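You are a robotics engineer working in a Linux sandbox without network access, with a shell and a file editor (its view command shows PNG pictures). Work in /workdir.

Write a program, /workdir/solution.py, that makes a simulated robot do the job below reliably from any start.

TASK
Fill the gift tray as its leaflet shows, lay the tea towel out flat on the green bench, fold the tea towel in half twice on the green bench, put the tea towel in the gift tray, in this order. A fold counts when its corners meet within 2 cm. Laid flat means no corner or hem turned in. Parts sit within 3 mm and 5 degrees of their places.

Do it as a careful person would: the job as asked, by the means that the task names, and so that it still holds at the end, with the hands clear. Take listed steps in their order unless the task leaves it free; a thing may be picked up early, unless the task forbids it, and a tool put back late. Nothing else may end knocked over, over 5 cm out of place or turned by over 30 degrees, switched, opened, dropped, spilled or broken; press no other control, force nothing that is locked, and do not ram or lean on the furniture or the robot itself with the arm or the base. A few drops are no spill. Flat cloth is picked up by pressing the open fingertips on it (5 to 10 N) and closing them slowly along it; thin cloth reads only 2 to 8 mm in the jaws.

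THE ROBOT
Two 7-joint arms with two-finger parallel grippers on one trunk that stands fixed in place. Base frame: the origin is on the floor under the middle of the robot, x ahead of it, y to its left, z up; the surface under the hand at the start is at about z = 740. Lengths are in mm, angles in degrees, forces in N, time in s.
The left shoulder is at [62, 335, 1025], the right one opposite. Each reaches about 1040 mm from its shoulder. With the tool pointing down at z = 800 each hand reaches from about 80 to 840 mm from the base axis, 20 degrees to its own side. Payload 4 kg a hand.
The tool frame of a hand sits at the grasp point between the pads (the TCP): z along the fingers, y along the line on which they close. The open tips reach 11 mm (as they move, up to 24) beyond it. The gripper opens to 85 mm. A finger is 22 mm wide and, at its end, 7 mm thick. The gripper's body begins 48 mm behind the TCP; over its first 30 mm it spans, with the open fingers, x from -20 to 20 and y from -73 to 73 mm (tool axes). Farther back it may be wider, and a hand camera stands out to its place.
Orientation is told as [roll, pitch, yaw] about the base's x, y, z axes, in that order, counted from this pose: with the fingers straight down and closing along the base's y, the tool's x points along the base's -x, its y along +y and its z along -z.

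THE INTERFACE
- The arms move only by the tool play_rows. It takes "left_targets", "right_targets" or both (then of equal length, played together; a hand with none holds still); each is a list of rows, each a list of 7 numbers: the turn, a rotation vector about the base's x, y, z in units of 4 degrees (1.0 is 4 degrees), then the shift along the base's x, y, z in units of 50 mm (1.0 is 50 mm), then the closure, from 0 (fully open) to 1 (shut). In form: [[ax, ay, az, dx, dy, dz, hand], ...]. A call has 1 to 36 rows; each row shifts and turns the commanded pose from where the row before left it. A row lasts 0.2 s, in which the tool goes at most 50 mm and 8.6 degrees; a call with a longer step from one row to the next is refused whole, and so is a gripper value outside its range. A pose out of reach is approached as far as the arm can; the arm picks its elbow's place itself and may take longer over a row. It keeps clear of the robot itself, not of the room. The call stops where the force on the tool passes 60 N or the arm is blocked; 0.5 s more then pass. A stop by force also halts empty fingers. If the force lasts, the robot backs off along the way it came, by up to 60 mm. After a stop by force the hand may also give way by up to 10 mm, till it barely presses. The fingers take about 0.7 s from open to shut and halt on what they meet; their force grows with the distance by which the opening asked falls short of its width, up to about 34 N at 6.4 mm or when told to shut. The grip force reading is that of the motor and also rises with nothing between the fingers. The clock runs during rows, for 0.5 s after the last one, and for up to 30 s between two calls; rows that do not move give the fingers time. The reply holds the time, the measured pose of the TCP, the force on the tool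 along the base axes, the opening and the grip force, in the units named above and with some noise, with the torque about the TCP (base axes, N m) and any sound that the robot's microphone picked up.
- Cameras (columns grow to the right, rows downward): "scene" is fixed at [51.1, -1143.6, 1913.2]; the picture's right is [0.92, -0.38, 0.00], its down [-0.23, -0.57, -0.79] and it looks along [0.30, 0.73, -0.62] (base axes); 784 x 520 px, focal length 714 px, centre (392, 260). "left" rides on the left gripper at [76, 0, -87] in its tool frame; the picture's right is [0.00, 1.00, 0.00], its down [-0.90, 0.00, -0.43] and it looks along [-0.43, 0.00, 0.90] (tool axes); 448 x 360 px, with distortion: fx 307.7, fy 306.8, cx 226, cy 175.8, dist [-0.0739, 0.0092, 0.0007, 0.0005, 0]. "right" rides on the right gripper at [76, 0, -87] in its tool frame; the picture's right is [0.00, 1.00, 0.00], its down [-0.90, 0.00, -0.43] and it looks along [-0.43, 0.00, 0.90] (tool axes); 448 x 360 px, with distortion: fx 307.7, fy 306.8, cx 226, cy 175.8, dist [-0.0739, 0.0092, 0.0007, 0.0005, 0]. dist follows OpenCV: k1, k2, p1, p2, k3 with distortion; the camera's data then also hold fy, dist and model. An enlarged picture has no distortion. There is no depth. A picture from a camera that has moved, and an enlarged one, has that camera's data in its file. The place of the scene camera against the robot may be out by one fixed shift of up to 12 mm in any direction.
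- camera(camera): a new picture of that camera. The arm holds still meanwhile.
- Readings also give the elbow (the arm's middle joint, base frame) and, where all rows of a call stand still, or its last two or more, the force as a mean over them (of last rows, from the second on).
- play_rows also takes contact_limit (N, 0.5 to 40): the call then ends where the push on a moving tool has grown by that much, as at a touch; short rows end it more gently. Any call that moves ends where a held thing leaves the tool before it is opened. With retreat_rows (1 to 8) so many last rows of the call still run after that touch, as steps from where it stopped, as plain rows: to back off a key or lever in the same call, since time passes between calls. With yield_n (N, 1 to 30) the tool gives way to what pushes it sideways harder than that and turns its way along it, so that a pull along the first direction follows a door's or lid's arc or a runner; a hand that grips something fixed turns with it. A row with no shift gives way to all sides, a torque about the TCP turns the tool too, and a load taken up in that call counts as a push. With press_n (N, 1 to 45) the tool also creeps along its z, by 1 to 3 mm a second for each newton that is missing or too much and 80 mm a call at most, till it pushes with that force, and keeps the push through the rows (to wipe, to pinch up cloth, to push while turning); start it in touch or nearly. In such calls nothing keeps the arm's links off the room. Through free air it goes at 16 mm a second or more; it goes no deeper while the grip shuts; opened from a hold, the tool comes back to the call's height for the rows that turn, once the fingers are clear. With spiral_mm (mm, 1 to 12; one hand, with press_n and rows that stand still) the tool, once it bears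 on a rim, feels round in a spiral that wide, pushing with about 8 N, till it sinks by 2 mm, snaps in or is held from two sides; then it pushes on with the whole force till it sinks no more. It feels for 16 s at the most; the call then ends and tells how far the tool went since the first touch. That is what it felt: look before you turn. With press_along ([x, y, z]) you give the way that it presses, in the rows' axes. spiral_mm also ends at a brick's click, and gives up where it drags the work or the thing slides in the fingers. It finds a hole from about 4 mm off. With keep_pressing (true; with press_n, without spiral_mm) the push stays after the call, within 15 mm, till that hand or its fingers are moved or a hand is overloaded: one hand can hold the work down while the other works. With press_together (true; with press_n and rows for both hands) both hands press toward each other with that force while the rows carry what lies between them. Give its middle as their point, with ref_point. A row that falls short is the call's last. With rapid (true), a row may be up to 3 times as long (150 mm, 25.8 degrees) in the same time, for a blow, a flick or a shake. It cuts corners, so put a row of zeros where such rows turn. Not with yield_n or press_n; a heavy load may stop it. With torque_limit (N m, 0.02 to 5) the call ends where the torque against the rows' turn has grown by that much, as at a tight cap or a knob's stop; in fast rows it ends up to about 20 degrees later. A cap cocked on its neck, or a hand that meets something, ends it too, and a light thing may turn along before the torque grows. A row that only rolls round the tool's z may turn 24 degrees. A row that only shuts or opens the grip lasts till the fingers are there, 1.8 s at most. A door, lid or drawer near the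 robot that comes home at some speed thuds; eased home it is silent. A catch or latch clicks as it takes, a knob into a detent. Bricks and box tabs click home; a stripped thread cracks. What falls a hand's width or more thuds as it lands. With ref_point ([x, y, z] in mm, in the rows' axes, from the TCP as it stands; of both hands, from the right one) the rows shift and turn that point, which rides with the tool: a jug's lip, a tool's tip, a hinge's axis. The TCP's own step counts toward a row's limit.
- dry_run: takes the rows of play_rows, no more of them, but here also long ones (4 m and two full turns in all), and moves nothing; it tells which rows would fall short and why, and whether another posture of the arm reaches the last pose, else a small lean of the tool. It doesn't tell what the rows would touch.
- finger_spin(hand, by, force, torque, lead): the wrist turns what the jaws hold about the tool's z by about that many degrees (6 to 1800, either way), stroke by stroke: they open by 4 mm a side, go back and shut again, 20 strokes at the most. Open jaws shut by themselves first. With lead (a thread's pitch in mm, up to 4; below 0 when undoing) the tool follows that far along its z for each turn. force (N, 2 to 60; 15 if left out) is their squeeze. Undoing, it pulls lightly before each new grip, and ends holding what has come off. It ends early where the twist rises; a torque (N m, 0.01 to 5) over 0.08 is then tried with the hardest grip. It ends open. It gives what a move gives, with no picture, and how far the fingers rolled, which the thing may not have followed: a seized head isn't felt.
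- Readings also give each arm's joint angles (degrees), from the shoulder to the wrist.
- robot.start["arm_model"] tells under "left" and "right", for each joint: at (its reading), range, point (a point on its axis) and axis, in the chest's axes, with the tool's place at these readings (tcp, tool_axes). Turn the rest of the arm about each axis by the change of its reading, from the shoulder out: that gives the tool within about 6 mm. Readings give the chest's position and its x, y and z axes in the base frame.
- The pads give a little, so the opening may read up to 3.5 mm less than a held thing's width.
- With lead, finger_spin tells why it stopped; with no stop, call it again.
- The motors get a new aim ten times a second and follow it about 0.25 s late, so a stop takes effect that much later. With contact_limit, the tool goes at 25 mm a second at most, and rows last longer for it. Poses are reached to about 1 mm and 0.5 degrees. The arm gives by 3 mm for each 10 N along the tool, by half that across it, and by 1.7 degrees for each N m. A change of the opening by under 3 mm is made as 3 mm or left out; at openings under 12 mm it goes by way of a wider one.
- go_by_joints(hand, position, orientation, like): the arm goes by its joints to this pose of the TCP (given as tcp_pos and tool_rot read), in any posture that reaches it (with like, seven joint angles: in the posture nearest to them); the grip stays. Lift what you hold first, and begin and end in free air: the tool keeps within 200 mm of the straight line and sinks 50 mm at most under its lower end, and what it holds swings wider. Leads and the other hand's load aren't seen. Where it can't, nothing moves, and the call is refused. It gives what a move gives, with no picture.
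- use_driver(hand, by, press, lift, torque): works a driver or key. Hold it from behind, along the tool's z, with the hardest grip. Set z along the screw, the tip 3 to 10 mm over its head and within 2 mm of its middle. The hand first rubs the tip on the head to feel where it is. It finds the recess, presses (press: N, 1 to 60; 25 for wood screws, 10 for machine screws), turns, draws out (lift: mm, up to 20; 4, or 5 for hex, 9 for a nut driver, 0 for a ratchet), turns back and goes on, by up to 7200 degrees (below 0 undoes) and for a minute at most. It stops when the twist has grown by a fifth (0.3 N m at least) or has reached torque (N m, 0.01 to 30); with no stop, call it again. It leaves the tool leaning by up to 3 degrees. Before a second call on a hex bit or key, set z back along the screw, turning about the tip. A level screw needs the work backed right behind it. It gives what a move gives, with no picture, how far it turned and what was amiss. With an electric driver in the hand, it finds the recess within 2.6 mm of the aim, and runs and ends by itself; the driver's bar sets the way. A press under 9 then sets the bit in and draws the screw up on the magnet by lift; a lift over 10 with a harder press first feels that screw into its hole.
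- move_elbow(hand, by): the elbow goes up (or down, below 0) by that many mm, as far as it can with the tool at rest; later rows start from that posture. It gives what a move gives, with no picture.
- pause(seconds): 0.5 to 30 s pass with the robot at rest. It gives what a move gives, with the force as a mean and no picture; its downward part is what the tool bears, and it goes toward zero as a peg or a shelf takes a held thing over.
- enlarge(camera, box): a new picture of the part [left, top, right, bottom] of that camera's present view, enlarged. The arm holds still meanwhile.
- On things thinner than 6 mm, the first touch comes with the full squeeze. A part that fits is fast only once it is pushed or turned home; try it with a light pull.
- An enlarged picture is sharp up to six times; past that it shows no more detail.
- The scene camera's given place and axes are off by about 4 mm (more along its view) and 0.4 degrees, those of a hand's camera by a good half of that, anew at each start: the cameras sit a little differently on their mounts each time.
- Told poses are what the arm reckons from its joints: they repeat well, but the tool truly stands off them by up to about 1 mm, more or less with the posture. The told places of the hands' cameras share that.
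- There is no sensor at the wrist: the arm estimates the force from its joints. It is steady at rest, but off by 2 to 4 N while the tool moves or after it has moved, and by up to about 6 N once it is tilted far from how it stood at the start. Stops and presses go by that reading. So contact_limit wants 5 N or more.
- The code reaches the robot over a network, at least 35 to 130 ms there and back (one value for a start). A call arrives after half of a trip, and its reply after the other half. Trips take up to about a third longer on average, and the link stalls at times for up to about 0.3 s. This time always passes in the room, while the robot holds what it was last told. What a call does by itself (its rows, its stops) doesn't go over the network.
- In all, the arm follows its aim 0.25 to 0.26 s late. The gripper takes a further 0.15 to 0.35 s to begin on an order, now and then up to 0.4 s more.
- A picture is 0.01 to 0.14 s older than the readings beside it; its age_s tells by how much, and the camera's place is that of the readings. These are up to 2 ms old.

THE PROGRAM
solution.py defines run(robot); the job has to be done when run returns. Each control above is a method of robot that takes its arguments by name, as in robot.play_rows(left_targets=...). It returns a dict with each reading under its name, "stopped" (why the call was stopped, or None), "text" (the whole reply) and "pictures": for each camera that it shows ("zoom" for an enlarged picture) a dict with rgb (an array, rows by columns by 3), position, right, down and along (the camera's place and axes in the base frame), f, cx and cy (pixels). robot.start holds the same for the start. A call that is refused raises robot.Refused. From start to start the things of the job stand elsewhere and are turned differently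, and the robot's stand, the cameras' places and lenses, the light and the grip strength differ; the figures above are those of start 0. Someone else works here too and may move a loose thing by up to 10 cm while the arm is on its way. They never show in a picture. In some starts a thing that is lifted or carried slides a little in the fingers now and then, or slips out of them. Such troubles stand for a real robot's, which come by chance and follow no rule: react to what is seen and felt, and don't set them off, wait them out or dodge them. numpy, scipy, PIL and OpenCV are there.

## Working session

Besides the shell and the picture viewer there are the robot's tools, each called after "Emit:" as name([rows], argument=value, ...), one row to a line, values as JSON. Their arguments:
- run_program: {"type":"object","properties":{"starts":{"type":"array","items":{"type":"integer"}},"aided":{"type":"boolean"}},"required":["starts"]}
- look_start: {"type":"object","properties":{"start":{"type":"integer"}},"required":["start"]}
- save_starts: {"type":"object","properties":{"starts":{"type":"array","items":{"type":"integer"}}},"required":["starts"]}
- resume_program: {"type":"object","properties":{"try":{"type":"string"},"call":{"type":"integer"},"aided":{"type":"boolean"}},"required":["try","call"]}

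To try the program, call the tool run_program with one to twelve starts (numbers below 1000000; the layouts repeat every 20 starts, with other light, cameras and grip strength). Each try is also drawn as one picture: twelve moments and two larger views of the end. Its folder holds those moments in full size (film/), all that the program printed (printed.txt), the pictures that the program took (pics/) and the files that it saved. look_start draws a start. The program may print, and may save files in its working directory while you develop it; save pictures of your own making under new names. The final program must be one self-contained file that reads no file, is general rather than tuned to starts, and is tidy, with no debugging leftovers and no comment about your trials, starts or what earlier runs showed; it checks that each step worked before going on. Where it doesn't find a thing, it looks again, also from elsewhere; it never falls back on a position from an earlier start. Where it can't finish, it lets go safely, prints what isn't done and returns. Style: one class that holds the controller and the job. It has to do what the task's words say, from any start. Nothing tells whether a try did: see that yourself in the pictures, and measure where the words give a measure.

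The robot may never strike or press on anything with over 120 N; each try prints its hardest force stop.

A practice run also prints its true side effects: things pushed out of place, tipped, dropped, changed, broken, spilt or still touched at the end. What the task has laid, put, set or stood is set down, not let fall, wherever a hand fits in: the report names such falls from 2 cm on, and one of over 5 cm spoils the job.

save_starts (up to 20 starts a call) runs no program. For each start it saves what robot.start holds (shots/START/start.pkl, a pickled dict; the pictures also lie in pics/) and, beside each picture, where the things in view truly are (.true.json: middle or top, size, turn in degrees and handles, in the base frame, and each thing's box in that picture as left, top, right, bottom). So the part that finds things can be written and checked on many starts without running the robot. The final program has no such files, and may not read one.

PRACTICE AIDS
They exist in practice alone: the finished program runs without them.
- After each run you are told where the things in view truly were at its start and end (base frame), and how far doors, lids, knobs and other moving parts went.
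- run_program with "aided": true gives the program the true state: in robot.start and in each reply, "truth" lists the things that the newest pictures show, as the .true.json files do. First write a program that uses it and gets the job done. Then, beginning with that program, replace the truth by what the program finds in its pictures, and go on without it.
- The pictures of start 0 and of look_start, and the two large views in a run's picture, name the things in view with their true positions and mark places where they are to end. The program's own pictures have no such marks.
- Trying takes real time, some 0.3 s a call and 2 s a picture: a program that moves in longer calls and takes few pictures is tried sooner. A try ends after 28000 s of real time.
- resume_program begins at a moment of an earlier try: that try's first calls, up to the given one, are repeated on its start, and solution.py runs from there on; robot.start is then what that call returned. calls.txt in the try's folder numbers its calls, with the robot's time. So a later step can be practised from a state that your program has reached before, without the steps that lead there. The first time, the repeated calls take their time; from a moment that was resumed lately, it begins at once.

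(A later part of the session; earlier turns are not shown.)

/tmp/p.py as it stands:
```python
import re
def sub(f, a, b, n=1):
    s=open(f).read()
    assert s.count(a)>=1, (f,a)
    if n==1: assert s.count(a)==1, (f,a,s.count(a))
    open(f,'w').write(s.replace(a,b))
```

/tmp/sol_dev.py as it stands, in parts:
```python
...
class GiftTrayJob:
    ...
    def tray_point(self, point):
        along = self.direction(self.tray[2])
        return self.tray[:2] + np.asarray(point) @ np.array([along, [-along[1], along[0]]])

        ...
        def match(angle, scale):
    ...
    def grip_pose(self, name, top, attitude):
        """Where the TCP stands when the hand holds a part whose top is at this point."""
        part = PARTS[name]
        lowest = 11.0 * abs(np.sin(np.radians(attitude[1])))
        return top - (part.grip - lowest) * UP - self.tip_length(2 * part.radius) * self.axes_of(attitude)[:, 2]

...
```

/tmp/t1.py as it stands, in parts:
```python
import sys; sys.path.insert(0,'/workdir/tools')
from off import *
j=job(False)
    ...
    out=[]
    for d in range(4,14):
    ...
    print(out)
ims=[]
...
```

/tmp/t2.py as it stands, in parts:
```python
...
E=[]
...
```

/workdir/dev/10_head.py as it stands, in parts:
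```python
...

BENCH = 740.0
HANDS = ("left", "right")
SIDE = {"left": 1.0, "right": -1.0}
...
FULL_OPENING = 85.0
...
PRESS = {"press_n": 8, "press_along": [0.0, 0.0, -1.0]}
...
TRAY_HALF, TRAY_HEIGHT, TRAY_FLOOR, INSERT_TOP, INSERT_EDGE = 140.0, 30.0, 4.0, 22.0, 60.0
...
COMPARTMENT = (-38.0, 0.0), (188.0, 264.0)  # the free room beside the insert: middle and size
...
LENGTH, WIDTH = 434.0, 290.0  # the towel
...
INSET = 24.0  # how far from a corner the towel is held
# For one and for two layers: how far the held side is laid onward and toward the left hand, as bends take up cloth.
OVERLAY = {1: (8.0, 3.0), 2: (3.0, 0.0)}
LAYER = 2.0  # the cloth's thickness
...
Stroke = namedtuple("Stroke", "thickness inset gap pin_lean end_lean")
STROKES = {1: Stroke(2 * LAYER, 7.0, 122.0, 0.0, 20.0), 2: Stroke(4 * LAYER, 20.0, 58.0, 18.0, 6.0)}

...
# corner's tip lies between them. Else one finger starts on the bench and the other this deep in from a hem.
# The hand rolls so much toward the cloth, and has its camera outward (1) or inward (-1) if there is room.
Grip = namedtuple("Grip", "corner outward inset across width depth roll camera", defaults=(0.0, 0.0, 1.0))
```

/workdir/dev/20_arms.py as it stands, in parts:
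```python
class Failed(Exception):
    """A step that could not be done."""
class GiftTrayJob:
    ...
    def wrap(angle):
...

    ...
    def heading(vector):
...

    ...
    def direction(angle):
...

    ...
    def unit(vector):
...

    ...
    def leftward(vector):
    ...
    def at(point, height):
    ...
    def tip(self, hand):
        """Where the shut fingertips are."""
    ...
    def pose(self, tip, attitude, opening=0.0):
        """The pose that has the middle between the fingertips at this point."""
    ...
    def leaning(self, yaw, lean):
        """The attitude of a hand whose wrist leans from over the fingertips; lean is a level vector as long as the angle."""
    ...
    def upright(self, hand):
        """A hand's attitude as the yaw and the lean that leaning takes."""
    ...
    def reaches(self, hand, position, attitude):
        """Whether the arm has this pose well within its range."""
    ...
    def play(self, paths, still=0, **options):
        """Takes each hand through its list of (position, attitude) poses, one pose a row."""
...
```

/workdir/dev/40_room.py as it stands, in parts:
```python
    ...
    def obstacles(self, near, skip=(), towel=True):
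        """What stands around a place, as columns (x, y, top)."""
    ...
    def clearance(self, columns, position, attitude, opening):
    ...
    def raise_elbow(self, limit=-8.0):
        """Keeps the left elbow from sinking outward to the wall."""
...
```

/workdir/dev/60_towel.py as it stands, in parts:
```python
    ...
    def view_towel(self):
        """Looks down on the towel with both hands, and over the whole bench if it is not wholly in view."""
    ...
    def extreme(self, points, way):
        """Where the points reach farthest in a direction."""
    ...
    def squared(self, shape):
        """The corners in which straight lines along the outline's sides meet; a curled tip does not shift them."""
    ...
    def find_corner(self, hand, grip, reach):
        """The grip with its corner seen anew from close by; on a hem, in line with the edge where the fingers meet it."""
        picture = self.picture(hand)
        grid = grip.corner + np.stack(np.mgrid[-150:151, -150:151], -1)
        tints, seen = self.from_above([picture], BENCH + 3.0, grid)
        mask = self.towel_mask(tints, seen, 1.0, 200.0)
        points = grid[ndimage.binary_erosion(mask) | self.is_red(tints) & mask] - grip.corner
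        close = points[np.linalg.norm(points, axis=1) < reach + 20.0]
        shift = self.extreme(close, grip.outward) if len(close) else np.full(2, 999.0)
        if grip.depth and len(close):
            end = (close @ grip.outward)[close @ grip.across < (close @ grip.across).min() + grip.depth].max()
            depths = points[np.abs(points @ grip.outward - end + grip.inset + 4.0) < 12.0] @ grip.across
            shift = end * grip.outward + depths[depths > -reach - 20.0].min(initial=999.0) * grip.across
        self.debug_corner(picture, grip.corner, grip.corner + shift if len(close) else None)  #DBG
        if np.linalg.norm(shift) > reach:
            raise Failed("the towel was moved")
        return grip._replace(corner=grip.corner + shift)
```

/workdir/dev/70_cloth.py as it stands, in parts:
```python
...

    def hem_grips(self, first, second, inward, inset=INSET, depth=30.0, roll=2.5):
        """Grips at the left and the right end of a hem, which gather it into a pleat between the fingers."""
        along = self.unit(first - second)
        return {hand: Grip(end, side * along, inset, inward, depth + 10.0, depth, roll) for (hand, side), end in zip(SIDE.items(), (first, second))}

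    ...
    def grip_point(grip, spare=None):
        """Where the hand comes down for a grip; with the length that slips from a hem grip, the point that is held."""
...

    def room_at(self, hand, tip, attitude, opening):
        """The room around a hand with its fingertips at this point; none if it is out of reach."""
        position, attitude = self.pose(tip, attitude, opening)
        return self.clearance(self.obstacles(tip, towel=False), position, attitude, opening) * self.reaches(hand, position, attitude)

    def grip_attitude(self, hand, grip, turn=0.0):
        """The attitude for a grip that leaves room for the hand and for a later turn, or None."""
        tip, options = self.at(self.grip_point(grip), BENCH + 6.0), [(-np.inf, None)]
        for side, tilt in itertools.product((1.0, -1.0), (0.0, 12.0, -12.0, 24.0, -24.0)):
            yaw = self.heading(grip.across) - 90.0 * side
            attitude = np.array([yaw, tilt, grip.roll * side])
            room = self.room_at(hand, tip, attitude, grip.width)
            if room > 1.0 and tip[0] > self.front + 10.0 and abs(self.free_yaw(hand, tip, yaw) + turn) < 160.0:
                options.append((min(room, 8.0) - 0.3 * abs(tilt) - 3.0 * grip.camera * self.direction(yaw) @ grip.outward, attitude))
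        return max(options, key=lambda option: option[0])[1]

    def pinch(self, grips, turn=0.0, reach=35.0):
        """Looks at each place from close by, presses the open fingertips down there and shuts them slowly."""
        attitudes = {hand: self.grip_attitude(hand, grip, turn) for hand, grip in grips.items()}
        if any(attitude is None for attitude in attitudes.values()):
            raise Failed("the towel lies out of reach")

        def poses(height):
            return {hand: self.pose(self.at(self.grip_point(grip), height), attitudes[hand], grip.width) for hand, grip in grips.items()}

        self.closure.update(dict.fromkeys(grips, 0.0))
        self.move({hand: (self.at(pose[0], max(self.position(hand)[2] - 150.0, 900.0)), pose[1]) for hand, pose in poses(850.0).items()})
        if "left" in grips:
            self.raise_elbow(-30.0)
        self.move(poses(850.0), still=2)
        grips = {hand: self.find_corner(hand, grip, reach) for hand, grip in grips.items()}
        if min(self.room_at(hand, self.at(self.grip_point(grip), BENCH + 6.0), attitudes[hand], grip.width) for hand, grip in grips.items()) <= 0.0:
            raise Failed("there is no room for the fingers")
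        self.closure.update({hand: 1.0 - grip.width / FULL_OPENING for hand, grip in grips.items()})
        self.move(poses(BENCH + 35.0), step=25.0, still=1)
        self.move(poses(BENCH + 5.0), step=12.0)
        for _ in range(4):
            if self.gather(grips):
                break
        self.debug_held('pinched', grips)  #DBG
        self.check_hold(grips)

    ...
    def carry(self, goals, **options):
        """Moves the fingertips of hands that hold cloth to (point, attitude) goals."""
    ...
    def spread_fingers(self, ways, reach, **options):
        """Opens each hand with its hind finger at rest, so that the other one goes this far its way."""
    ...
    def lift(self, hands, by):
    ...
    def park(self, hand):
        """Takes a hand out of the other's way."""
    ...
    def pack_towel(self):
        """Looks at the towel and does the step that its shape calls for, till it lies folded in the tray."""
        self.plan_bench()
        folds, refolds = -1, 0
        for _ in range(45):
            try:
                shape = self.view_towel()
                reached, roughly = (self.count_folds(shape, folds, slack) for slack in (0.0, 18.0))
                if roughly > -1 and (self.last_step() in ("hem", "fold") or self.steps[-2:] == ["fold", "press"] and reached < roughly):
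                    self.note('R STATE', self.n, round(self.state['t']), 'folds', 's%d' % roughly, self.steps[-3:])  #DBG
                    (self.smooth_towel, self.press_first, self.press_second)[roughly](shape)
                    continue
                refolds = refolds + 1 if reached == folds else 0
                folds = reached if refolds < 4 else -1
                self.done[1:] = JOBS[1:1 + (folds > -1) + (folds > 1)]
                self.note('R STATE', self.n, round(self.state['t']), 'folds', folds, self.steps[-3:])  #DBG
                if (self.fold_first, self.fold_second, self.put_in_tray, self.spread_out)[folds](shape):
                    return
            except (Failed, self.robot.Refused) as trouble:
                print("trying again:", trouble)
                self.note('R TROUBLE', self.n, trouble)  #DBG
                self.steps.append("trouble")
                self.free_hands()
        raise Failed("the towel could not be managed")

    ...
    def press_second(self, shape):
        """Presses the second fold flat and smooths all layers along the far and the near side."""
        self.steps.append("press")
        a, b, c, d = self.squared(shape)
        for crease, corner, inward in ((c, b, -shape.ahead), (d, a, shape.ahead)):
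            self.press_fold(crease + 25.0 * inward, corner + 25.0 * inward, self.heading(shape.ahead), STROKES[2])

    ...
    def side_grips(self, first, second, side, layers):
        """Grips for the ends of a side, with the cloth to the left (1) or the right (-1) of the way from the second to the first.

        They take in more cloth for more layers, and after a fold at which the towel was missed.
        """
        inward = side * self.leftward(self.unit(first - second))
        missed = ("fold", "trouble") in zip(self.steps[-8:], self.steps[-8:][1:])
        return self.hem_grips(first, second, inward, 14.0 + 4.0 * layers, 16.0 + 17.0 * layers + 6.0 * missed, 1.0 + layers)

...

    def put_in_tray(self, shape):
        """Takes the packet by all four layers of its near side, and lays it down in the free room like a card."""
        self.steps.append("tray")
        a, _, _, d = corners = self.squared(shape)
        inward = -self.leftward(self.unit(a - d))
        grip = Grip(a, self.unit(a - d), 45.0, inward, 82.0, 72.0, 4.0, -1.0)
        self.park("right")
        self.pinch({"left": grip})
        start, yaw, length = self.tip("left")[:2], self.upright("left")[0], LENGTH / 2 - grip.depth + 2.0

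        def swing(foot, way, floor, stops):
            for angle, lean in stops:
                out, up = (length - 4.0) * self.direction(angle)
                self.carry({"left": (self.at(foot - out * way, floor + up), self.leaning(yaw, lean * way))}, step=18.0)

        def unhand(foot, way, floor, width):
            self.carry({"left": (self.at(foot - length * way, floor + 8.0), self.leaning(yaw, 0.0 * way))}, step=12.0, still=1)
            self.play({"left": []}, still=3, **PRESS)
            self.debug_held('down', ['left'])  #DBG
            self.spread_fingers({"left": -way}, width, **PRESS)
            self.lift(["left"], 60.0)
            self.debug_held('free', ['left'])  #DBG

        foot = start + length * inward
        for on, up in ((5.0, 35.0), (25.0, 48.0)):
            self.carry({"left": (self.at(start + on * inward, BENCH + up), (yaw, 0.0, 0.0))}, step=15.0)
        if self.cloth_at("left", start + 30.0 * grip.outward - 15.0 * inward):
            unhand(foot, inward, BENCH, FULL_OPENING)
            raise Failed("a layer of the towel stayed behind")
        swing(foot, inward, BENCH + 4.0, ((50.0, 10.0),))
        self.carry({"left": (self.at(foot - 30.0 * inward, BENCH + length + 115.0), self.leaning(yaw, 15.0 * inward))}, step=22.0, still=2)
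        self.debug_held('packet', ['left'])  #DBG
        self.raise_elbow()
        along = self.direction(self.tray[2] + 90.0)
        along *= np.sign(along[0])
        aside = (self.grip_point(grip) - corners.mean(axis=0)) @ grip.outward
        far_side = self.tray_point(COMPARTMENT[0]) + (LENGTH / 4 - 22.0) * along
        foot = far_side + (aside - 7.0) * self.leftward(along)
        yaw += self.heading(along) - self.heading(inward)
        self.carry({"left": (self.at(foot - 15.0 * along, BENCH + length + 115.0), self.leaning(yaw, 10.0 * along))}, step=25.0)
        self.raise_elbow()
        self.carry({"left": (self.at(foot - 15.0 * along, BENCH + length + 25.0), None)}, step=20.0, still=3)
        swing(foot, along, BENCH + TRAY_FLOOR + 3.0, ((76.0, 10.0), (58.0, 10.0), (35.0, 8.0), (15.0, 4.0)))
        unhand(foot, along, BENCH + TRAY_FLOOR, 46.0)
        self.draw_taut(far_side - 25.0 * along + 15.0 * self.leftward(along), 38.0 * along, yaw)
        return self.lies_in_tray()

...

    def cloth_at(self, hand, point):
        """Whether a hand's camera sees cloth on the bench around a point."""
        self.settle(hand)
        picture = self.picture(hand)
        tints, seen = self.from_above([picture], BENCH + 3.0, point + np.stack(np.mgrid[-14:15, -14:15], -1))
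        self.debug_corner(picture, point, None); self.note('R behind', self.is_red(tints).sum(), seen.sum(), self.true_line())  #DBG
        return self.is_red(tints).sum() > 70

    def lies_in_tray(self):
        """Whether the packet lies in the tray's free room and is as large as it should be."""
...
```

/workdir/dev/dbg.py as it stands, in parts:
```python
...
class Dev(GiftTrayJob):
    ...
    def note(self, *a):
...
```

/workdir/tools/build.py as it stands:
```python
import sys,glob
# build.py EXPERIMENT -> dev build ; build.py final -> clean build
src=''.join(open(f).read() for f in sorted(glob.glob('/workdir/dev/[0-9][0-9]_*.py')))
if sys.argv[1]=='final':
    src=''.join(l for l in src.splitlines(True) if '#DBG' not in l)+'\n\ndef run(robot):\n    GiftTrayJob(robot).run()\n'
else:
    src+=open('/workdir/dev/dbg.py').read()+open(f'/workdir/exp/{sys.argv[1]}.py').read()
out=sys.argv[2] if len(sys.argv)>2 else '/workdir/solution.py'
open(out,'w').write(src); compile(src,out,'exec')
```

```bash
cd /workdir; sed -n '31,60p' exp/t1.py | cut -c1-220; tail -12 exp/t2.py | cut -c1-200; grep -l "packet over" runs/0[5-7]*/log.txt | tr '\n' ' '; for r in $(grep -l "packet over" runs/0[5-7]*_start7/log.txt); do echo $r; grep "R pinched\|R packet over\|R free\|R down" $r | tail -4 | cut -c1-170; done 2>/dev/null | tail -40
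```

```text
    j.lies_in_tray()
def experiment(j):
    j.refind(); j.plan_bench(); j.steps.append('fold')
    shape=j.view_towel()
    transfer(j,shape,*ARGS)
ARGS=('near',50.0,55.0,5.0,45.0)
        j.show(tag,im)
def experiment(j):
    j.refind(); j.plan_bench(); j.steps.append('fold')
    shape=j.view_towel()
    a=j.at(j.squared(shape)[0]+(12,-12),746.0)
    j.park('right')
    closeup(j,'left',a,j.unit((0,1)),65,170,'top')
    closeup(j,'left',a,j.unit((-1,1)),55,170,'diag')
    closeup(j,'left',a,j.unit((0,1)),45,190,'side')
    closeup(j,'left',a,j.unit((0,-1)),65,170,'inner')
    j.rise(900.0)
    j.put_in_tray(shape)
runs/074_start7/log.txt runs/078_start7/log.txt runs/074_start7/log.txt
# R pinched 25 [8.8] [[363, 50, 743]] TRUE [[354,98,755],[350,96,750],[350,96,742],[349,78,759]] open 0.23 top 782 d [7,25,21,8,14,20]
# R packet over 33 [7.9] [[535, 349, 937]] TRUE [[532,396,952],[529,395,950],[529,395,936],[529,378,956]] open 0.07 top 976 d [4,26,19,14,16,18]
# R down 39 [7.9] [[365, 371, 755]] TRUE [[361,418,769],[358,417,766],[359,417,758],[357,399,773]] open 0.21 top 795 d [4,24,20,8,11,19]
# R free 41 [40.0] [[350, 373, 819]] TRUE [[316,428,761],[307,421,755],[313,421,747],[310,412,762]] open 0.25 top 771 d [13,18,17,10,16,12]
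runs/078_start7/log.txt
# R pinched 47 [3.6] [[417, 9, 742]] TRUE [[317,123,751],[326,119,748],[317,117,741],[317,107,748]] open 0.23 top 777 d [10,12,16,12,12,15]
# R packet over 55 [3.1] [[432, 411, 862]] TRUE [[349,421,745],[362,420,746],[351,369,745],[340,413,766]] open 0.1 top 896 d [13,50,24,52,52,31]
# R down 61 [3.1] [[421, 314, 754]] TRUE [[335,434,752],[349,431,750],[332,362,745],[326,416,748]] open 0.21 top 788 d [14,54,21,71,72,28]
# R free 63 [40.4] [[420, 299, 819]] TRUE [[335,434,752],[349,431,750],[332,362,745],[326,416,748]] open 0.23 top 786 d [14,54,21,71,72,28]
```

```bash
cd /workdir; cat > tools/hem.py <<'EOF'
import sys,re,glob,json,numpy as np
for f in sorted(glob.glob(f'runs/{sys.argv[1]}_start*/log.txt')):
    on=False; out=[]; idx=None
    for l in open(f):
        if l.startswith('# R STATE'):
            s=l.split()[6]
            if on and s not in('s1',):
                print(f[10:18],' '.join(out)); on=False
            if s=='0': on=True; out=[]; idx=None
        if on and l.startswith('# R ') and 'TRUE' in l:
            tag=l.split()[2]
            c=np.array(json.loads(re.search(r'TRUE (\S+)',l).group(1)),float)
            tips=re.search(r'(\[\[\d+, -?\d+, \d+\], \[\d+, -?\d+, \d+\]\]) TRUE',l)
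            if tag=='pinched' and idx is None:
                o=np.argsort(-c[:,1]); top=sorted(o[:2],key=lambda i:-c[i,0]); bot=sorted(o[2:],key=lambda i:-c[i,0]); idx=(top,bot)
            if idx is None: continue
            top,bot=idx
            if tag in('pinched','stretched','down','free','view'):
                s=f"{tag[:4]} T{np.linalg.norm(c[top[0]]-c[top[1]]):.0f}"
                if tips and tag!='free': t=np.array(json.loads(tips.group(1))); s+=f"/bar{np.linalg.norm(t[0]-t[1]):.0f}"
                if tag in('free','view'):
                    s+=f"/B{np.linalg.norm(c[bot[0]]-c[bot[1]]):.0f}"
                    tt=sorted(top,key=lambda i:-c[i,1]); bb=sorted(bot,key=lambda i:-c[i,1])
                    s+=' '+' '.join(str((c[a]-c[b]).astype(int).tolist()).replace(' ','') for a,b in zip(tt,bb))
                if not out or out[-1]!=s: out.append(s)
EOF
python3 tools/hem.py 090 | cut -c1-260
```

```text
tart144/ pinc T281/bar258 stre T280 down T280/bar258 free T282/B290 [2,1,0] [-3,9,12] view T282/B290 [2,1,0] [-3,9,12] view T287/B298 [-6,-3,0] [-9,8,9]
tart145/ pinc T290/bar262 view T290/B289 [-24,419,-6] [-25,430,-7]
tart145/ pinc T281/bar258 stre T279 down T278/bar258 free T282/B292 [22,-5,2] [-3,6,1] view T282/B292 [22,-5,2] [-3,6,1] view T288/B295 [-6,-3,1] [-5,4,2]
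tart148/ pinc T266/bar254 stre T267 down T265/bar253 free T271/B295 [28,-2,16] [12,22,21] view T271/B295 [28,-2,16] [12,22,21] view T288/B298 [5,1,13] [-3,10,9]
tart150/ pinc T277/bar259 stre T277 down T273/bar259 free T282/B289 [17,-1,9] [8,5,-4] view T282/B289 [17,-1,9] [8,5,-4] view T279/B288 [8,-2,9] [-19,8,-5] view T278/B291 [1,-5,8] [-16,9,-4]
tart152/ pinc T269/bar256 stre T261 down T265/bar258 free T270/B291 [12,-8,2] [-2,14,7] view T270/B291 [12,-8,2] [-2,14,7] view T285/B296 [13,-1,8] [-3,11,4]
tart155/ pinc T268/bar258 stre T263 down T263/bar257 free T268/B290 [17,-5,2] [8,17,12] view T268/B290 [17,-5,2] [8,17,12] view T283/B292 [3,2,1] [-4,11,5]
tart156/ pinc T274/bar257 stre T274 down T276/bar257 free T281/B296 [10,-1,15] [7,15,3] view T281/B296 [10,-1,15] [7,15,3] view T275/B297 [2,4,10] [-20,25,0]
tart156/ pinc T274/bar253 stre T275 down T276/bar255 free T273/B292 [24,-5,12] [3,13,11] view T273/B292 [24,-5,12] [3,13,11] view T269/B295 [6,-15,25] [-6,10,9]
tart160/ pinc T289/bar257 stre T290 down T288/bar256 free T290/B295 [2,0,5] [18,6,3] view T290/B295 [2,0,5] [18,6,3] view T293/B296 [2,5,1] [-3,8,2]
tart162/ pinc T274/bar257 stre T270 down T272/bar257 free T279/B295 [11,-2,2] [25,14,7] view T279/B295 [11,-2,2] [25,14,7] view T262/B297 [-41,-23,0] [19,16,1] view T270/B295 [-41,-22,0] [13,9,1]
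tart173/ pinc T275/bar257 stre T274 down T274/bar256 free T280/B295 [15,-1,2] [13,14,2] view T280/B295 [15,-1,2] [13,14,2] view T275/B298 [11,-2,1] [-19,18,2]
```

```bash
cd /workdir; grep -h "R in tray" runs/090_start*/log.txt | cut -c1-60 | tr '\n' ';'; echo; python3 tools/seq.py 090 146 154 162 150 | cut -c1-900
```

```text
# R in tray 1.0 1.08 [[-65.0, -93.0], [-73.0, 102.0], [75.0,;# R in tray 0.99 1.01 [[-56.0, -86.0], [-102.0, 122.0], [88.;# R in tray 0.998 1.04 [[-43.0, -88.0], [-65.0, 113.0], [64.;# R in tray 1.0 1.1 [[-78.0, -87.0], [-79.0, 113.0], [57.0, ;# R in tray 1.0 1.04 [[-60.0, -82.0], [-61.0, 123.0], [84.0,;# R in tray 0.998 1.11 [[-59.0, -97.0], [-111.0, 118.0], [39;# R in tray 0.991 1.08 [[61.0, 75.0], [80.0, -129.0], [-53.0;
090_start146 
  [032 0.18 [72,198,54,196,226,99]] f-1: P[3.2] t201 P[2.4] t187 (again) P[3.2] t208 P[2.0] t180 (again) P[4.0] t294 P[12.0] S461
  [044 0.57 [197,282,420,380,229,455]] f-1: way 0 near P[0.0,1.6] !in the fingers
  [049 0.56 [200,265,411,387,235,452]] f-1: way 0 near P[0.0,2.0] !in the fingers
  [054 0.55 [196,244,410,392,247,459]] f-1: way 0 near P[0.0,2.4] !in the fingers
  [059 0.54 [195,235,417,394,256,463]] f-1: P[2.4] t289 P[12.4] t280 P[2.8] t304 P[3.2] t299 P[2.4] S458 real time 3141 END [067 0.23 [251,239,251,294,99,415]]
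090_start154 
  [032 0.22 [77,198,88,233,275,77]] f-1: P[2.8] t237 P[8.0] t176 P[3.2] t171 P[2.4] t287 P[3.2] S456
  [042 0.58 [229,226,410,347,441,212]] f-1: way 0 near !towel was moved
  [044 0.58 [229,226,410,347,441,212]] f-1: way 0 near !towel was moved
  [046 0.58 [229,226,410,347,441,212]] f-1: way 0 near (again) P[1.6,4.0] S377
  [054 0.64 [233,293,421,396,511,201]] f-1: P[2.4] t266 P[3.2] t301 P[2.4] t330 P[2.4] S458
  [062 0.6 [267,275,420,417,503,202]] f-1: way 0 near P[2.4,2.8] S376
  [067 0.5 [244,283,412,262,488,199]] f-1: way 0 far P[2.4,3.2] S379 real time 3102 END [067 0.5 [244,283,412,262,488,199]]
090_start162 
  [033 0.22 [105,169,101,202,251,129]] f-1: P[2.0] t307 P[3.3] S458
  [037 0.59 [287,272,417,413,498,189]] f-1: way 0 near P[2.0,2.4] S369
  [042 0.87 [228,279,428,414,514,465]] f-1: way 0 near !for the fingers
  [045 0.87 [228,279,428,414,514,465]] f-1: way 0 near !for the fingers
  [048 0.87 [228,279,428,414,514,465]] f-1: way 0 near P[2.0,3.3] S385
  [053 1.0 [284,292,428,428,529,503]] fs0:
  [056 0.99 [285,290,423,431,527,503]] f0: P[2.9,2.0] S256
  [069 0.49 [295,279,29,11,294,281]] fs1:
  [074 0.52 [297,262,25,47,275,281]] fs1:
  [079 0.51 [295,270,16,47,277,287]] f-1: P[2.4] t308 P[2.9] S459
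  [083 0.55 [259,242,347,402,504,165]] f-1: way 0 near P[2.4,2.4] S373
  [088 0.98 [295,271,414,404,512,481]] fs0:
  [091 1.0 [297,276,410,426,520,493]] f-1: way 0 near !for the fingers
  [094 1.0 [297,276,410,426,520,493]] fs0:
  [100 0.98 [289,273,411,425,521,485]] f-1: way 0 near (again) P[2.0,2.4] S385
  [105 0.89 [253,255,395,431,501,468]] f-1: way 0 near !for the fingers
  [108 0.89 [253,255,395,431,501,468]] f-1: way 0 near P[10.8,2.9] S386 real time 3055 END [108 0.89 [253,255,395,431,501,468]]
090_start150 
  [032 0.23 [97,219,96,239,305,67]] f-1: P[1.9] t304 P[2.5] t342 P[3.1] S458
  [038 0.6 [275,262,423,430,516,213]] f-1: way 0 near P[3.7,1.9] S385
  [043 0.82 [232,221,433,413,502,456]] f-1: way 0 near P[1.9,1.9] S385
  [048 0.98 [288,280,410,425,520,489]] fs0:
  [051 1.0 [292,285,425,423,528,498]] f0: P[1.6,1.9] S259
  [064 0.51 [289,282,19,10,285,286]] fs1:
  [069 0.51 [288,279,12,21,280,286]] fs1:
  [074 0.51 [291,278,9,19,283,286]] f-1: P[2.8] t112 P[4.3] !on the bench
  [079 0.17 [99,88,71,49,55,110]] f-1: (again) P[2.5] t239 P[1.9] t322 P[2.5] S459 real time 3327 END [083 0.25 [242,183,333,303,443,148]]
```

```bash
cd /workdir; r=runs/090_start; python3 tools/mont.py /tmp/a.png 4 380 $(ls ${r}146/044* ${r}146/045* ${r}146/047* ${r}146/059*  ${r}154/042* ${r}154/043* ${r}154/054* ${r}154/062* ${r}162/042* ${r}162/043* ${r}162/091* ${r}162/100* | grep jpg); grep -n "corner \[" ${r}154/log.txt | sed -n 7,12p | cut -c1-200;  grep -n "corner \[" ${r}146/log.txt | sed -n 7,10p | cut -c1-200; grep -n "corner \[" ${r}162/log.txt | sed -n 5,8p | cut -c1-200; grep "R zone" ${r}162/log.txt
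```

```text
382:# corner [572.  74.] [501.4 112. ] true minus seen [[36.0, -50.0, 42.0], [-166.0, -145.0, 6.0]]
400:# corner [336. -36.] [333.6 -32.3] true minus seen [[1.0, -1.0, 6.0], [39.0, -210.0, 7.0]]
402:# corner [ 562. -376.] [ 561.2 -369.9] true minus seen [[-4.0, -8.0, 16.0], [-188.0, 128.0, 7.0]]
445:# corner [306.  54.] [305.3  54.4] true minus seen [[-0.0, -0.0, 6.0], [293.0, 14.0, 1.0]]
466:# corner [ 518. -134.] [ 530.  -127.5] true minus seen [[22.0, 22.0, 2.0], [21.0, 153.0, 16.0]]
487:# corner [ 546. -168.] [ 548.3 -166.7] true minus seen [[2.0, 3.0, 14.0], [5.0, -236.0, 40.0]]
380:# corner [578.  66.] [525.   70.9] true minus seen [[49.0, 1.0, 25.0], [-193.0, -141.0, 1.0]]
382:# corner [ 374. -298.] [ 368.7 -296.6] true minus seen [[3.0, 2.0, 1.0], [179.0, -85.0, 11.0]]
409:# corner [580.  56.] [525.1  64.1] true minus seen [[47.0, -0.0, 29.0], [-186.0, -123.0, 1.0]]
411:# corner [ 372. -296.] [ 366.6 -297.1] true minus seen [[2.0, 5.0, 1.0], [178.0, -90.0, 6.0]]
336:# corner [316.  70.] [308.6  73.8] true minus seen [[5.0, -5.0, 1.0], [283.0, 2.0, 17.0]]
338:# corner [ 320. -356.] [ 316.2 -358.2] true minus seen [[2.0, -1.0, 1.0], [229.0, 23.0, 4.0]]
354:# corner [316.  70.] [308.6  72.8] true minus seen [[5.0, -4.0, 1.0], [283.0, 3.0, 17.0]]
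356:# corner [ 320. -356.] [ 316.2 -358.2] true minus seen [[2.0, -1.0, 1.0], [229.0, 23.0, 4.0]]
# R zone [-468.  184.] [ 438. -135.] 638.0
```

View /tmp/a.png

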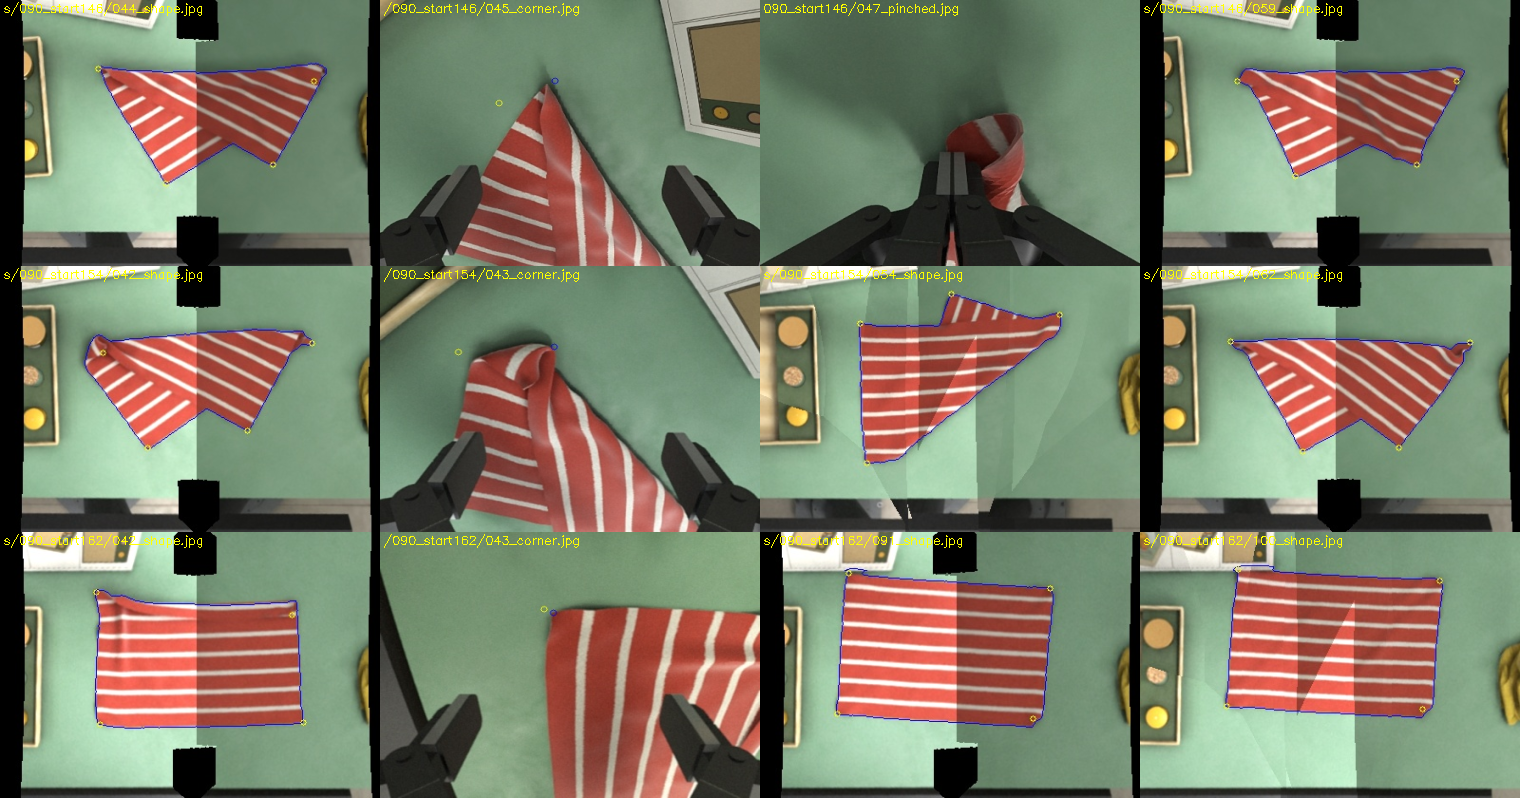

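```bash
cd /workdir; cat > tools/hemshift.py <<'EOF'
import sys,re,glob,numpy as np
for f in sorted(glob.glob('runs/087_start*/log.txt')+glob.glob('runs/090_start*/log.txt')):
    L=open(f).read().split('\n'); 
    for i,l in enumerate(L):
        if l.startswith('# R way'):
            before=[x for x in L[:i] if x.startswith('# R view')][-1]; o0=re.search(r'open (\S+)',before).group(1)
            sh=[];res='';pin=''
            for x in L[i+1:]:
                m=re.match(r'# corner \[(.*?)\] \[(.*?)\]',x)
                if m and len(sh)<2: sh.append(round(np.linalg.norm(np.array(m.group(1).split(),float)-np.array(m.group(2).split(),float))))
                if x.startswith('# R pinched'): pin=re.search(r'\[.*?\]',x).group(0)
                if x.startswith('# R TROUBLE'): res='T:'+x[-14:]; break
                if x.startswith('# R view'): res=re.search(r'open (\S+)',x).group(1); break
            if float(o0)<0.7: print(f[15:18],o0,l.split()[-1],sh,pin,res,end=' | ')
    print()
EOF
python3 tools/hemshift.py | grep -v '^$'; grep -n "def obstacles" -A22 dev/40_room.py; grep -n "def clearance" -A16 dev/40_room.py; grep -n "def survey" -A34 dev/*.py | cut -d- -f2- | cut -c1-200
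```

```text
36/ 0.59 near [19, 7] [2.0, 2.0] 0.99 | 36/ 0.58 near [8, 64] [2.0, 2.0] 0.99 | 
37/ 0.59 near [73]  T:owel was moved | 37/ 0.59 near [70]  T:owel was moved | 37/ 0.59 near [7, 5] [2.4, 2.4] 0.99 | 
38/ 0.55 near [6, 7] [0.0, 1.9] T:in the fingers | 38/ 0.58 near [4, 13] [1.9, 9.5] 0.89 | 
39/ 0.58 near [7, 5] [2.0, 2.0] 0.97 | 
40/ 0.53 near [1, 8] [2.7, 1.9] 0.95 | 
41/ 0.59 near [2, 6] [6.5, 2.5] 1.0 | 
42/ 0.6 near [23, 6] [2.9, 1.2] T:in the fingers | 42/ 0.59 near [3, 6] [2.0, 2.9] 0.87 | 
43/ 0.55 near [48, 8] [2.4, 2.4] T:in the fingers | 43/ 0.59 near [6, 37] [2.1, 2.4] 0.86 | 
47/ 0.61 near [22, 8] [3.5, 2.4] 0.99 | 
49/ 0.62 near [24, 7] [2.0, 2.5] 0.94 | 
51/ 0.43 near [7, 8] [2.1, 2.8] 0.78 | 
53/ 0.55 near [6, 6] [2.4, 2.9] 0.49 | 53/ 0.49 near [6, 29] [2.0, 2.9] 0.51 | 53/ 0.51 near [68]  T:owel was moved | 53/ 0.51 near [68]  T:owel was moved | 53/ 0.51 near [1, 36] [2.0, 3.5] 0.53 | 53/ 0.53 near [4, 36] [2.0, 2.9] 0.55 | 53/ 0.55 far [80]  T:owel was moved | 53/ 0.55 near [16, 33] [2.0, 2.0] 0.6 | 53/ 0.6 near [10, 32] [2.4, 1.5]  | 
44/ 0.58 near [10, 18] [4.3, 2.0] 0.97 | 
45/ 0.56 near [5, 8] [3.4, 2.3] 0.97 | 
46/ 0.57 near [53, 5] [0.0, 1.6] T:in the fingers | 46/ 0.56 near [55, 6] [0.0, 2.0] T:in the fingers | 46/ 0.55 near [51, 5] [0.0, 2.4] T:in the fingers | 
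48/ 0.55 near [5, 47] [2.1, 1.5] 0.79 | 
50/ 0.6 near [4, 6] [3.7, 1.9] 0.82 | 
52/ 0.59 near [25, 9] [12.5, 2.4] 0.99 | 
54/ 0.58 near [81]  T:owel was moved | 54/ 0.58 near [80]  T:owel was moved | 54/ 0.58 near [4, 6] [1.6, 4.0] 0.64 | 54/ 0.6 near [5, 33] [2.4, 2.8] 0.5 | 54/ 0.5 far [17, 13] [2.4, 3.2]  | 
55/ 0.59 near [43, 9] [3.3, 2.3] 0.88 | 
56/ 0.59 near [10, 4] [2.0, 2.0] 0.87 | 56/ 0.6 near [5, 4] [1.7, 2.5] 0.95 | 
60/ 0.49 near [9, 7] [2.0, 2.0] 0.96 | 
62/ 0.59 near [23, 7] [2.0, 2.4] 0.87 | 62/ 0.55 near [4, 7] [2.4, 2.4] 0.98 | 
73/ 0.57 near [10, 8] [3.7, 1.9] 0.86 | 
16:    def obstacles(self, near, skip=(), towel=True):
17-        """What stands around a place, as columns (x, y, top)."""
18-        heights = np.maximum(self.heights, BENCH + self.heap) if towel else self.heights.copy()
19-        for name, top in self.places.items():
20-            if name not in skip:
21-                inside = np.linalg.norm(self.grid - top[:2], axis=-1) < PARTS[name].radius + 2
22-                heights[inside] = np.maximum(heights[inside], top[2])
23-        grid, heights = self.grid[::2, ::2], ndimage.maximum_filter(heights, 2)[::2, ::2]
24-        keep = (heights > BENCH + 1) & (np.linalg.norm(grid - near[:2], axis=-1) < 230)
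25-        return np.vstack([np.column_stack([grid[keep], heights[keep]]), [near[0], near[1], 0.0]]).astype(np.float32)
26-
27-    def clearance(self, columns, position, attitude, opening):
28-        points = (position + self.outline(opening) @ self.axes_of(attitude).T).astype(np.float32)
29-        gaps = points[:, None] - columns[columns[:, 2] > points[:, 2].min() - 40]
30-        gaps[..., 2] = np.maximum(gaps[..., 2], 0.0)
31-        return float(np.sqrt((gaps ** 2).sum(axis=-1).min(initial=1600.0)))
32-
33-    def best_attitude(self, hand, point, reach, opening, tilts, skip=(), prefer=90.0):
34-        """The (merit, attitude) that leaves most room when the spot at reach along the fingers is at the point."""
35-        columns, options = self.obstacles(point, skip), [(-np.inf, None)]
36-        for tilt in tilts:
37-            for yaw in range(0, 360, 10):
38-                attitude = np.array([yaw, tilt, 0.0])
27:    def clearance(self, columns, position, attitude, opening):
28-        points = (position + self.outline(opening) @ self.axes_of(attitude).T).astype(np.float32)
29-        gaps = points[:, None] - columns[columns[:, 2] > points[:, 2].min() - 40]
30-        gaps[..., 2] = np.maximum(gaps[..., 2], 0.0)
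31-        return float(np.sqrt((gaps ** 2).sum(axis=-1).min(initial=1600.0)))
32-
33-    def best_attitude(self, hand, point, reach, opening, tilts, skip=(), prefer=90.0):
34-        """The (merit, attitude) that leaves most room when the spot at reach along the fingers is at the point."""
35-        columns, options = self.obstacles(point, skip), [(-np.inf, None)]
36-        for tilt in tilts:
37-            for yaw in range(0, 360, 10):
38-                attitude = np.array([yaw, tilt, 0.0])
39-                position = point - reach * self.axes_of(attitude)[:, 2]
40-                if self.reaches(hand, position, attitude) and self.reaches(hand, position + 100 * UP, attitude):
41-                    room = min(self.clearance(columns, position, attitude, opening), 14.0)
42-                    options.append((room - 0.02 * abs(self.wrap(yaw - prefer)) - 0.2 * abs(tilt), attitude))
43-        return max(options, key=lambda option: option[0])
dev/30_see.py:228:    def survey(self):
229-        """Looks over the bench with both hands and maps what stands on it."""
230-        self.take_posture()
231-        pictures = []
232-        for left, right in ((240, -170), (90, -370), (-60, -420)):
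233-            self.move({"left": ((450, left, 1110), (90, 0, 0)), "right": ((470, right, 1110), (-90, 0, 0))}, still=2)
234-            pictures += [self.picture(hand) for hand in HANDS]
235-        if self.heights is None:
236-            for hand in HANDS:
237-                self.calibrate(hand, [picture for picture in pictures if picture["hand"] == hand])
238-            pictures = [self.develop(picture, picture["hand"], picture["tcp"], picture["opening"]) for picture in pictures]
239-        self.map_bench(pictures)
240-        self.dump('survey', ([{k: v for k, v in p.items() if k not in ('tint', 'free')} for p in pictures], self.truth))  #DBG
241-        return pictures
242-
243-    def map_bench(self, pictures):
244-        """Finds the bench's edges and the tray, and bounds the heights of the other large things."""
245-        tints, seen = self.from_above(pictures, BENCH)
246-        green = self.is_green(tints) & seen
247-        bench = self.largest(cv2.morphologyEx(green.astype(np.uint8), cv2.MORPH_OPEN, self.disc(3)))
248-        self.front = self.grid[np.argmax(bench.sum(axis=1) > 100), 0, 0] + 8.0
249-        wall = self.grid[0, np.flatnonzero(bench.sum(axis=0) > 8)[-1], 1] + 2.0
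250-        tray = self.find_tray(pictures)
251-        self.tray = self.tray if tray is None else tray
252-        things = seen & ~green & (self.grid[..., 0] > self.front + 6) & (self.grid[..., 1] < wall - 14)
253-        in_tray = np.zeros(MAP_SHAPE, bool)
254-        if self.tray is not None:
255-            out = np.abs(self.in_tray_frame(self.grid)).max(axis=-1)
256-            things &= out > TRAY_HALF + 18
257-            in_tray = out < TRAY_HALF + 2
258-            wall = max(wall, self.grid[in_tray][:, 1].max())
259-        towel = self.towel_mask(tints, seen)
260-        large = cv2.morphologyEx((things & ~towel).astype(np.uint8), cv2.MORPH_CLOSE, self.disc(4))
261-        large = cv2.morphologyEx(ndimage.binary_fill_holes(large).astype(np.uint8), cv2.MORPH_OPEN, self.disc(36))
262-        large = cv2.dilate(large, self.disc(16)) & things
```

```bash
cd /workdir; grep -n "room_at\|Grip(" dev/[0-9]*.py | cut -c1-120; cat > /tmp/e1.py <<'EOF'
exec(open('/tmp/p.py').read())
H,C,T='dev/10_head.py','dev/70_cloth.py','dev/60_towel.py'
sub(H,'OVERLAY = {1: (8.0, 3.0), 2: (3.0, 0.0)}','OVERLAY = {1: (8.0, -2.0), 2: (3.0, 0.0)}')
sub(H,'STROKES = {1: Stroke(2 * LAYER, 7.0, 122.0, 0.0, 20.0), 2: Stroke(4 * LAYER, 20.0, 58.0, 18.0, 6.0)}','STROKES = {1: Stroke(2 * LAYER, 14.0, 122.0, 0.0, 20.0), 2: Stroke(4 * LAYER, 34.0, 58.0, 18.0, 6.0)}')
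sub(H,'''# The hand rolls so much toward the cloth, and has its camera outward (1) or inward (-1) if there is room.
Grip = namedtuple("Grip", "corner outward inset across width depth roll camera", defaults=(0.0, 0.0, 1.0))''','''# The hand rolls so much toward the cloth, and has its camera outward (1) or inward (-1) if there is room.
# A square corner is sought by its two edges, any other by its tip.
Grip = namedtuple("Grip", "corner outward inset across width depth roll square camera", defaults=(0.0, 0.0, False, 1.0))''')
sub(H,'''BENCH = 740.0
''','''TIME_LIMIT = 1500.0  # s; no step with the towel is begun later

BENCH = 740.0
''')
sub(C,'''    def hem_grips(self, first, second, inward, inset=INSET, depth=30.0, roll=2.5):''','''    def hem_grips(self, first, second, inward, inset=INSET, depth=30.0, roll=2.5, square=False):''')
sub(C,'''Grip(end, side * along, inset, inward, depth + 10.0, depth, roll) for (hand, side), end in zip(SIDE.items(), (first, second))}''','''Grip(end, side * along, inset, inward, depth + 10.0, depth, roll, square)
                for (hand, side), end in zip(SIDE.items(), (first, second))}''')
sub(C,'''16.0 + 17.0 * layers + 6.0 * missed, 1.0 + layers)''','''16.0 + 17.0 * layers + 6.0 * missed, 1.0 + layers, True)''')
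sub(C,'''    def room_at(self, hand, tip, attitude, opening):
        """The room around a hand with its fingertips at this point; none if it is out of reach."""
        position, attitude = self.pose(tip, attitude, opening)
        return self.clearance(self.obstacles(tip, towel=False), position, attitude, opening) * self.reaches(hand, position, attitude)
''','''    def grip_pose(self, grip, attitude, height=BENCH + 6.0):
        return self.pose(self.at(self.grip_point(grip), height), attitude, grip.width)

    def room_for(self, grip, attitude):
        """The room around a hand that is down on the bench for a grip."""
        return self.clearance(self.obstacles(self.grip_point(grip), towel=False), *self.grip_pose(grip, attitude), grip.width)
''')
sub(C,'''        tip, options = self.at(self.grip_point(grip), BENCH + 6.0), [(-np.inf, None)]''','''        tip, options = self.grip_point(grip), [(-np.inf, None)]''')
sub(C,'''            room = self.room_at(hand, tip, attitude, grip.width)
''','''            room = self.room_for(grip, attitude) * self.reaches(hand, *self.grip_pose(grip, attitude))
''')
sub(C,'''            return {hand: self.pose(self.at(self.grip_point(grip), height), attitudes[hand], grip.width) for hand, grip in grips.items()}''','''            return {hand: self.grip_pose(grip, attitudes[hand], height) for hand, grip in grips.items()}''')
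sub(C,'''        if min(self.room_at(hand, self.at(self.grip_point(grip), BENCH + 6.0), attitudes[hand], grip.width) for hand, grip in grips.items()) <= 0.0:''','''        if min(self.room_for(grip, attitudes[hand]) for hand, grip in grips.items()) <= 0.0:''')
sub(T,'''        """The grip with its corner seen anew from close by; on a hem, in line with the edge where the fingers meet it."""''','''        """The grip with its corner seen anew from close by; a square one in line with the edge where the fingers meet it."""''')
sub(T,'''        shift = self.extreme(close, grip.outward) if len(close) else np.full(2, 999.0)
        if grip.depth and len(close):''','''        shift = self.extreme(close, grip.outward - 0.35 * bool(grip.depth) * grip.across) if len(close) else np.full(2, 999.0)
        if grip.square and len(close):''')
sub(C,'''        for _ in range(45):
            try:
                shape = self.view_towel()''','''        while self.state["t"] < TIME_LIMIT:
            try:
                shape = self.view_towel()''')
sub(C,'''along the far and the near side."""''','''along the near and the far side."""''')
sub(C,'''((c, b, -shape.ahead), (d, a, shape.ahead))''','''((d, a, shape.ahead), (c, b, -shape.ahead))''')
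s=open(C).read()
i=s.index('    def put_in_tray'); k=s.index('    def cloth_at')
s=s[:i]+'''    def put_in_tray(self, shape):
        """Takes the packet by all four layers of its far side, and lays it down in the free room like a card, its hems first."""
        self.steps.append("tray")
        _, b, c, _ = corners = self.squared(shape)
        inward = self.leftward(self.unit(b - c))
        grip = Grip(b, self.unit(b - c), 55.0, inward, 82.0, 72.0, 4.0, True, -1.0)
        self.park("right")
        self.pinch({"left": grip})
        start, yaw, length = self.tip("left")[:2], self.upright("left")[0], LENGTH / 2 - grip.depth + 2.0

        def swing(foot, way, floor, stops):
            for angle, lean in stops:
                out, up = (length - 4.0) * self.direction(angle)
                self.carry({"left": (self.at(foot - out * way, floor + up), self.leaning(yaw, lean * way))}, step=18.0)

        def unhand(foot, way, floor, width):
            self.carry({"left": (self.at(foot - length * way, floor + 8.0), (yaw, 0.0, 0.0))}, step=12.0, still=1)
            self.play({"left": []}, still=3, **PRESS)
            self.debug_held('down', ['left'])  #DBG
            self.spread_fingers({"left": -way}, width, **PRESS)
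            self.lift(["left"], 60.0)
            self.debug_held('free', ['left'])  #DBG

        foot = start + length * inward
        for on, up in ((5.0, 35.0), (25.0, 48.0)):
            self.carry({"left": (self.at(start + on * inward, BENCH + up), (yaw, 0.0, 0.0))}, step=15.0)
        if self.cloth_at("left", start + 30.0 * grip.outward - 15.0 * inward):
            unhand(foot, inward, BENCH, FULL_OPENING)
            raise Failed("a layer of the towel stayed behind")
        swing(foot, inward, BENCH + 4.0, ((50.0, 10.0),))
        self.carry({"left": (self.at(foot - 30.0 * inward, BENCH + length + 115.0), self.leaning(yaw, 15.0 * inward))}, step=22.0, still=2)
        self.debug_held('packet', ['left'])  #DBG
        self.raise_elbow()
        along = self.direction(self.tray[2] + 90.0)
        along *= -np.sign(along[0])
        aside = (self.grip_point(grip) - corners.mean(axis=0)) @ grip.outward
        foot = self.tray_point(COMPARTMENT[0]) + LENGTH / 4 * along - (aside - 5.0) * self.leftward(along)
        yaw += self.wrap(self.heading(along) - self.heading(inward))
        self.carry({"left": (self.at(foot - 20.0 * along, BENCH + length + 115.0), self.leaning(yaw, 10.0 * along))}, step=25.0)
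        self.raise_elbow()
        self.carry({"left": (self.at(foot - 20.0 * along, BENCH + length + 25.0), None)}, step=20.0, still=3)
        self.debug_held('over', ['left'])  #DBG
        swing(foot, along, BENCH + TRAY_FLOOR + 3.0, ((76.0, 10.0), (58.0, 10.0), (35.0, 8.0), (15.0, 4.0)))
        unhand(foot - 10.0 * along, along, BENCH + TRAY_FLOOR, 56.0)
        return self.lies_in_tray()

'''+s[k:]
open(C,'w').write(s)
EOF
python3 /tmp/e1.py; cat > exp/m12.py <<'EOF'
def experiment(j):
    j.quick('7'); j.steps+=['diagonal','hem']; j.plan_bench=lambda: None
    class Stop(Exception): pass
    real=j.view_towel
    def view():
        if time.time()-j.t0>950 or 'tray' in j.steps or j.steps.count('diagonal')>1 or j.steps.count('hem')>1:
            real(); raise Stop()
        return real()
    j.view_towel=view
    try: j.pack_towel()
    except Stop: pass
    j.note('R END',j.true_line())
EOF
python3 tools/build.py m12; python3 tools/check.py | grep -v 'unused local'; grep -n "def raise_elbow" -A14 dev/*.py | cut -c1-170
```

```text
dev/70_cloth.py:7:        return Grip(tip, outward, inset, self.leftward(outward), width)
dev/70_cloth.py:12:        return {hand: Grip(end, side * along, inset, inward, depth + 10.0, depth, roll) for (hand, si
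dev/70_cloth.py:20:    def room_at(self, hand, tip, attitude, opening):
dev/70_cloth.py:31:            room = self.room_at(hand, tip, attitude, grip.width)
dev/70_cloth.py:51:        if min(self.room_at(hand, self.at(self.grip_point(grip), BENCH + 6.0), attitudes[hand], grip.
dev/70_cloth.py:407:        grip = Grip(a, self.unit(a - d), 45.0, inward, 82.0, 72.0, 4.0, -1.0)
undefined attrs {'shots', '__dict__'}
unused methods {'run'}
unused attrs {'variant'}
unused globals {'closeup', 'json'}
dev/40_room.py:51:    def raise_elbow(self, limit=-8.0):
dev/40_room.py-52-        """Keeps the left elbow from sinking outward to the wall."""
dev/40_room.py-53-        for _ in range(2):
dev/40_room.py-54-            if self.state["left_joint angles"][2] < limit:
dev/40_room.py-55-                self.call("move_elbow", hand="left", by=120)
dev/40_room.py-56-            limit -= 15.0
dev/40_room.py-57-
dev/40_room.py-58-    def travel(self, hand, position, attitude, still=0, skip=()):
dev/40_room.py-59-        """Goes up, across and down to a pose, by way of the bench's middle where the straight way is tight."""
dev/40_room.py-60-        here, now = self.position(hand), self.attitude(hand)
dev/40_room.py-61-        turn = np.array([self.yaw_change(hand, position, attitude[0]), attitude[1] - now[1], attitude[2] - now[2]])
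dev/40_room.py-62-        routes = []
dev/40_room.py-63-        for lift in (0.0, 20.0, 40.0, 70.0, 110.0):
dev/40_room.py-64-            level = max(here[2], position[2]) + lift
dev/40_room.py-65-            start, end = (self.at(here, level), now), (self.at(position, level), now + turn)
```

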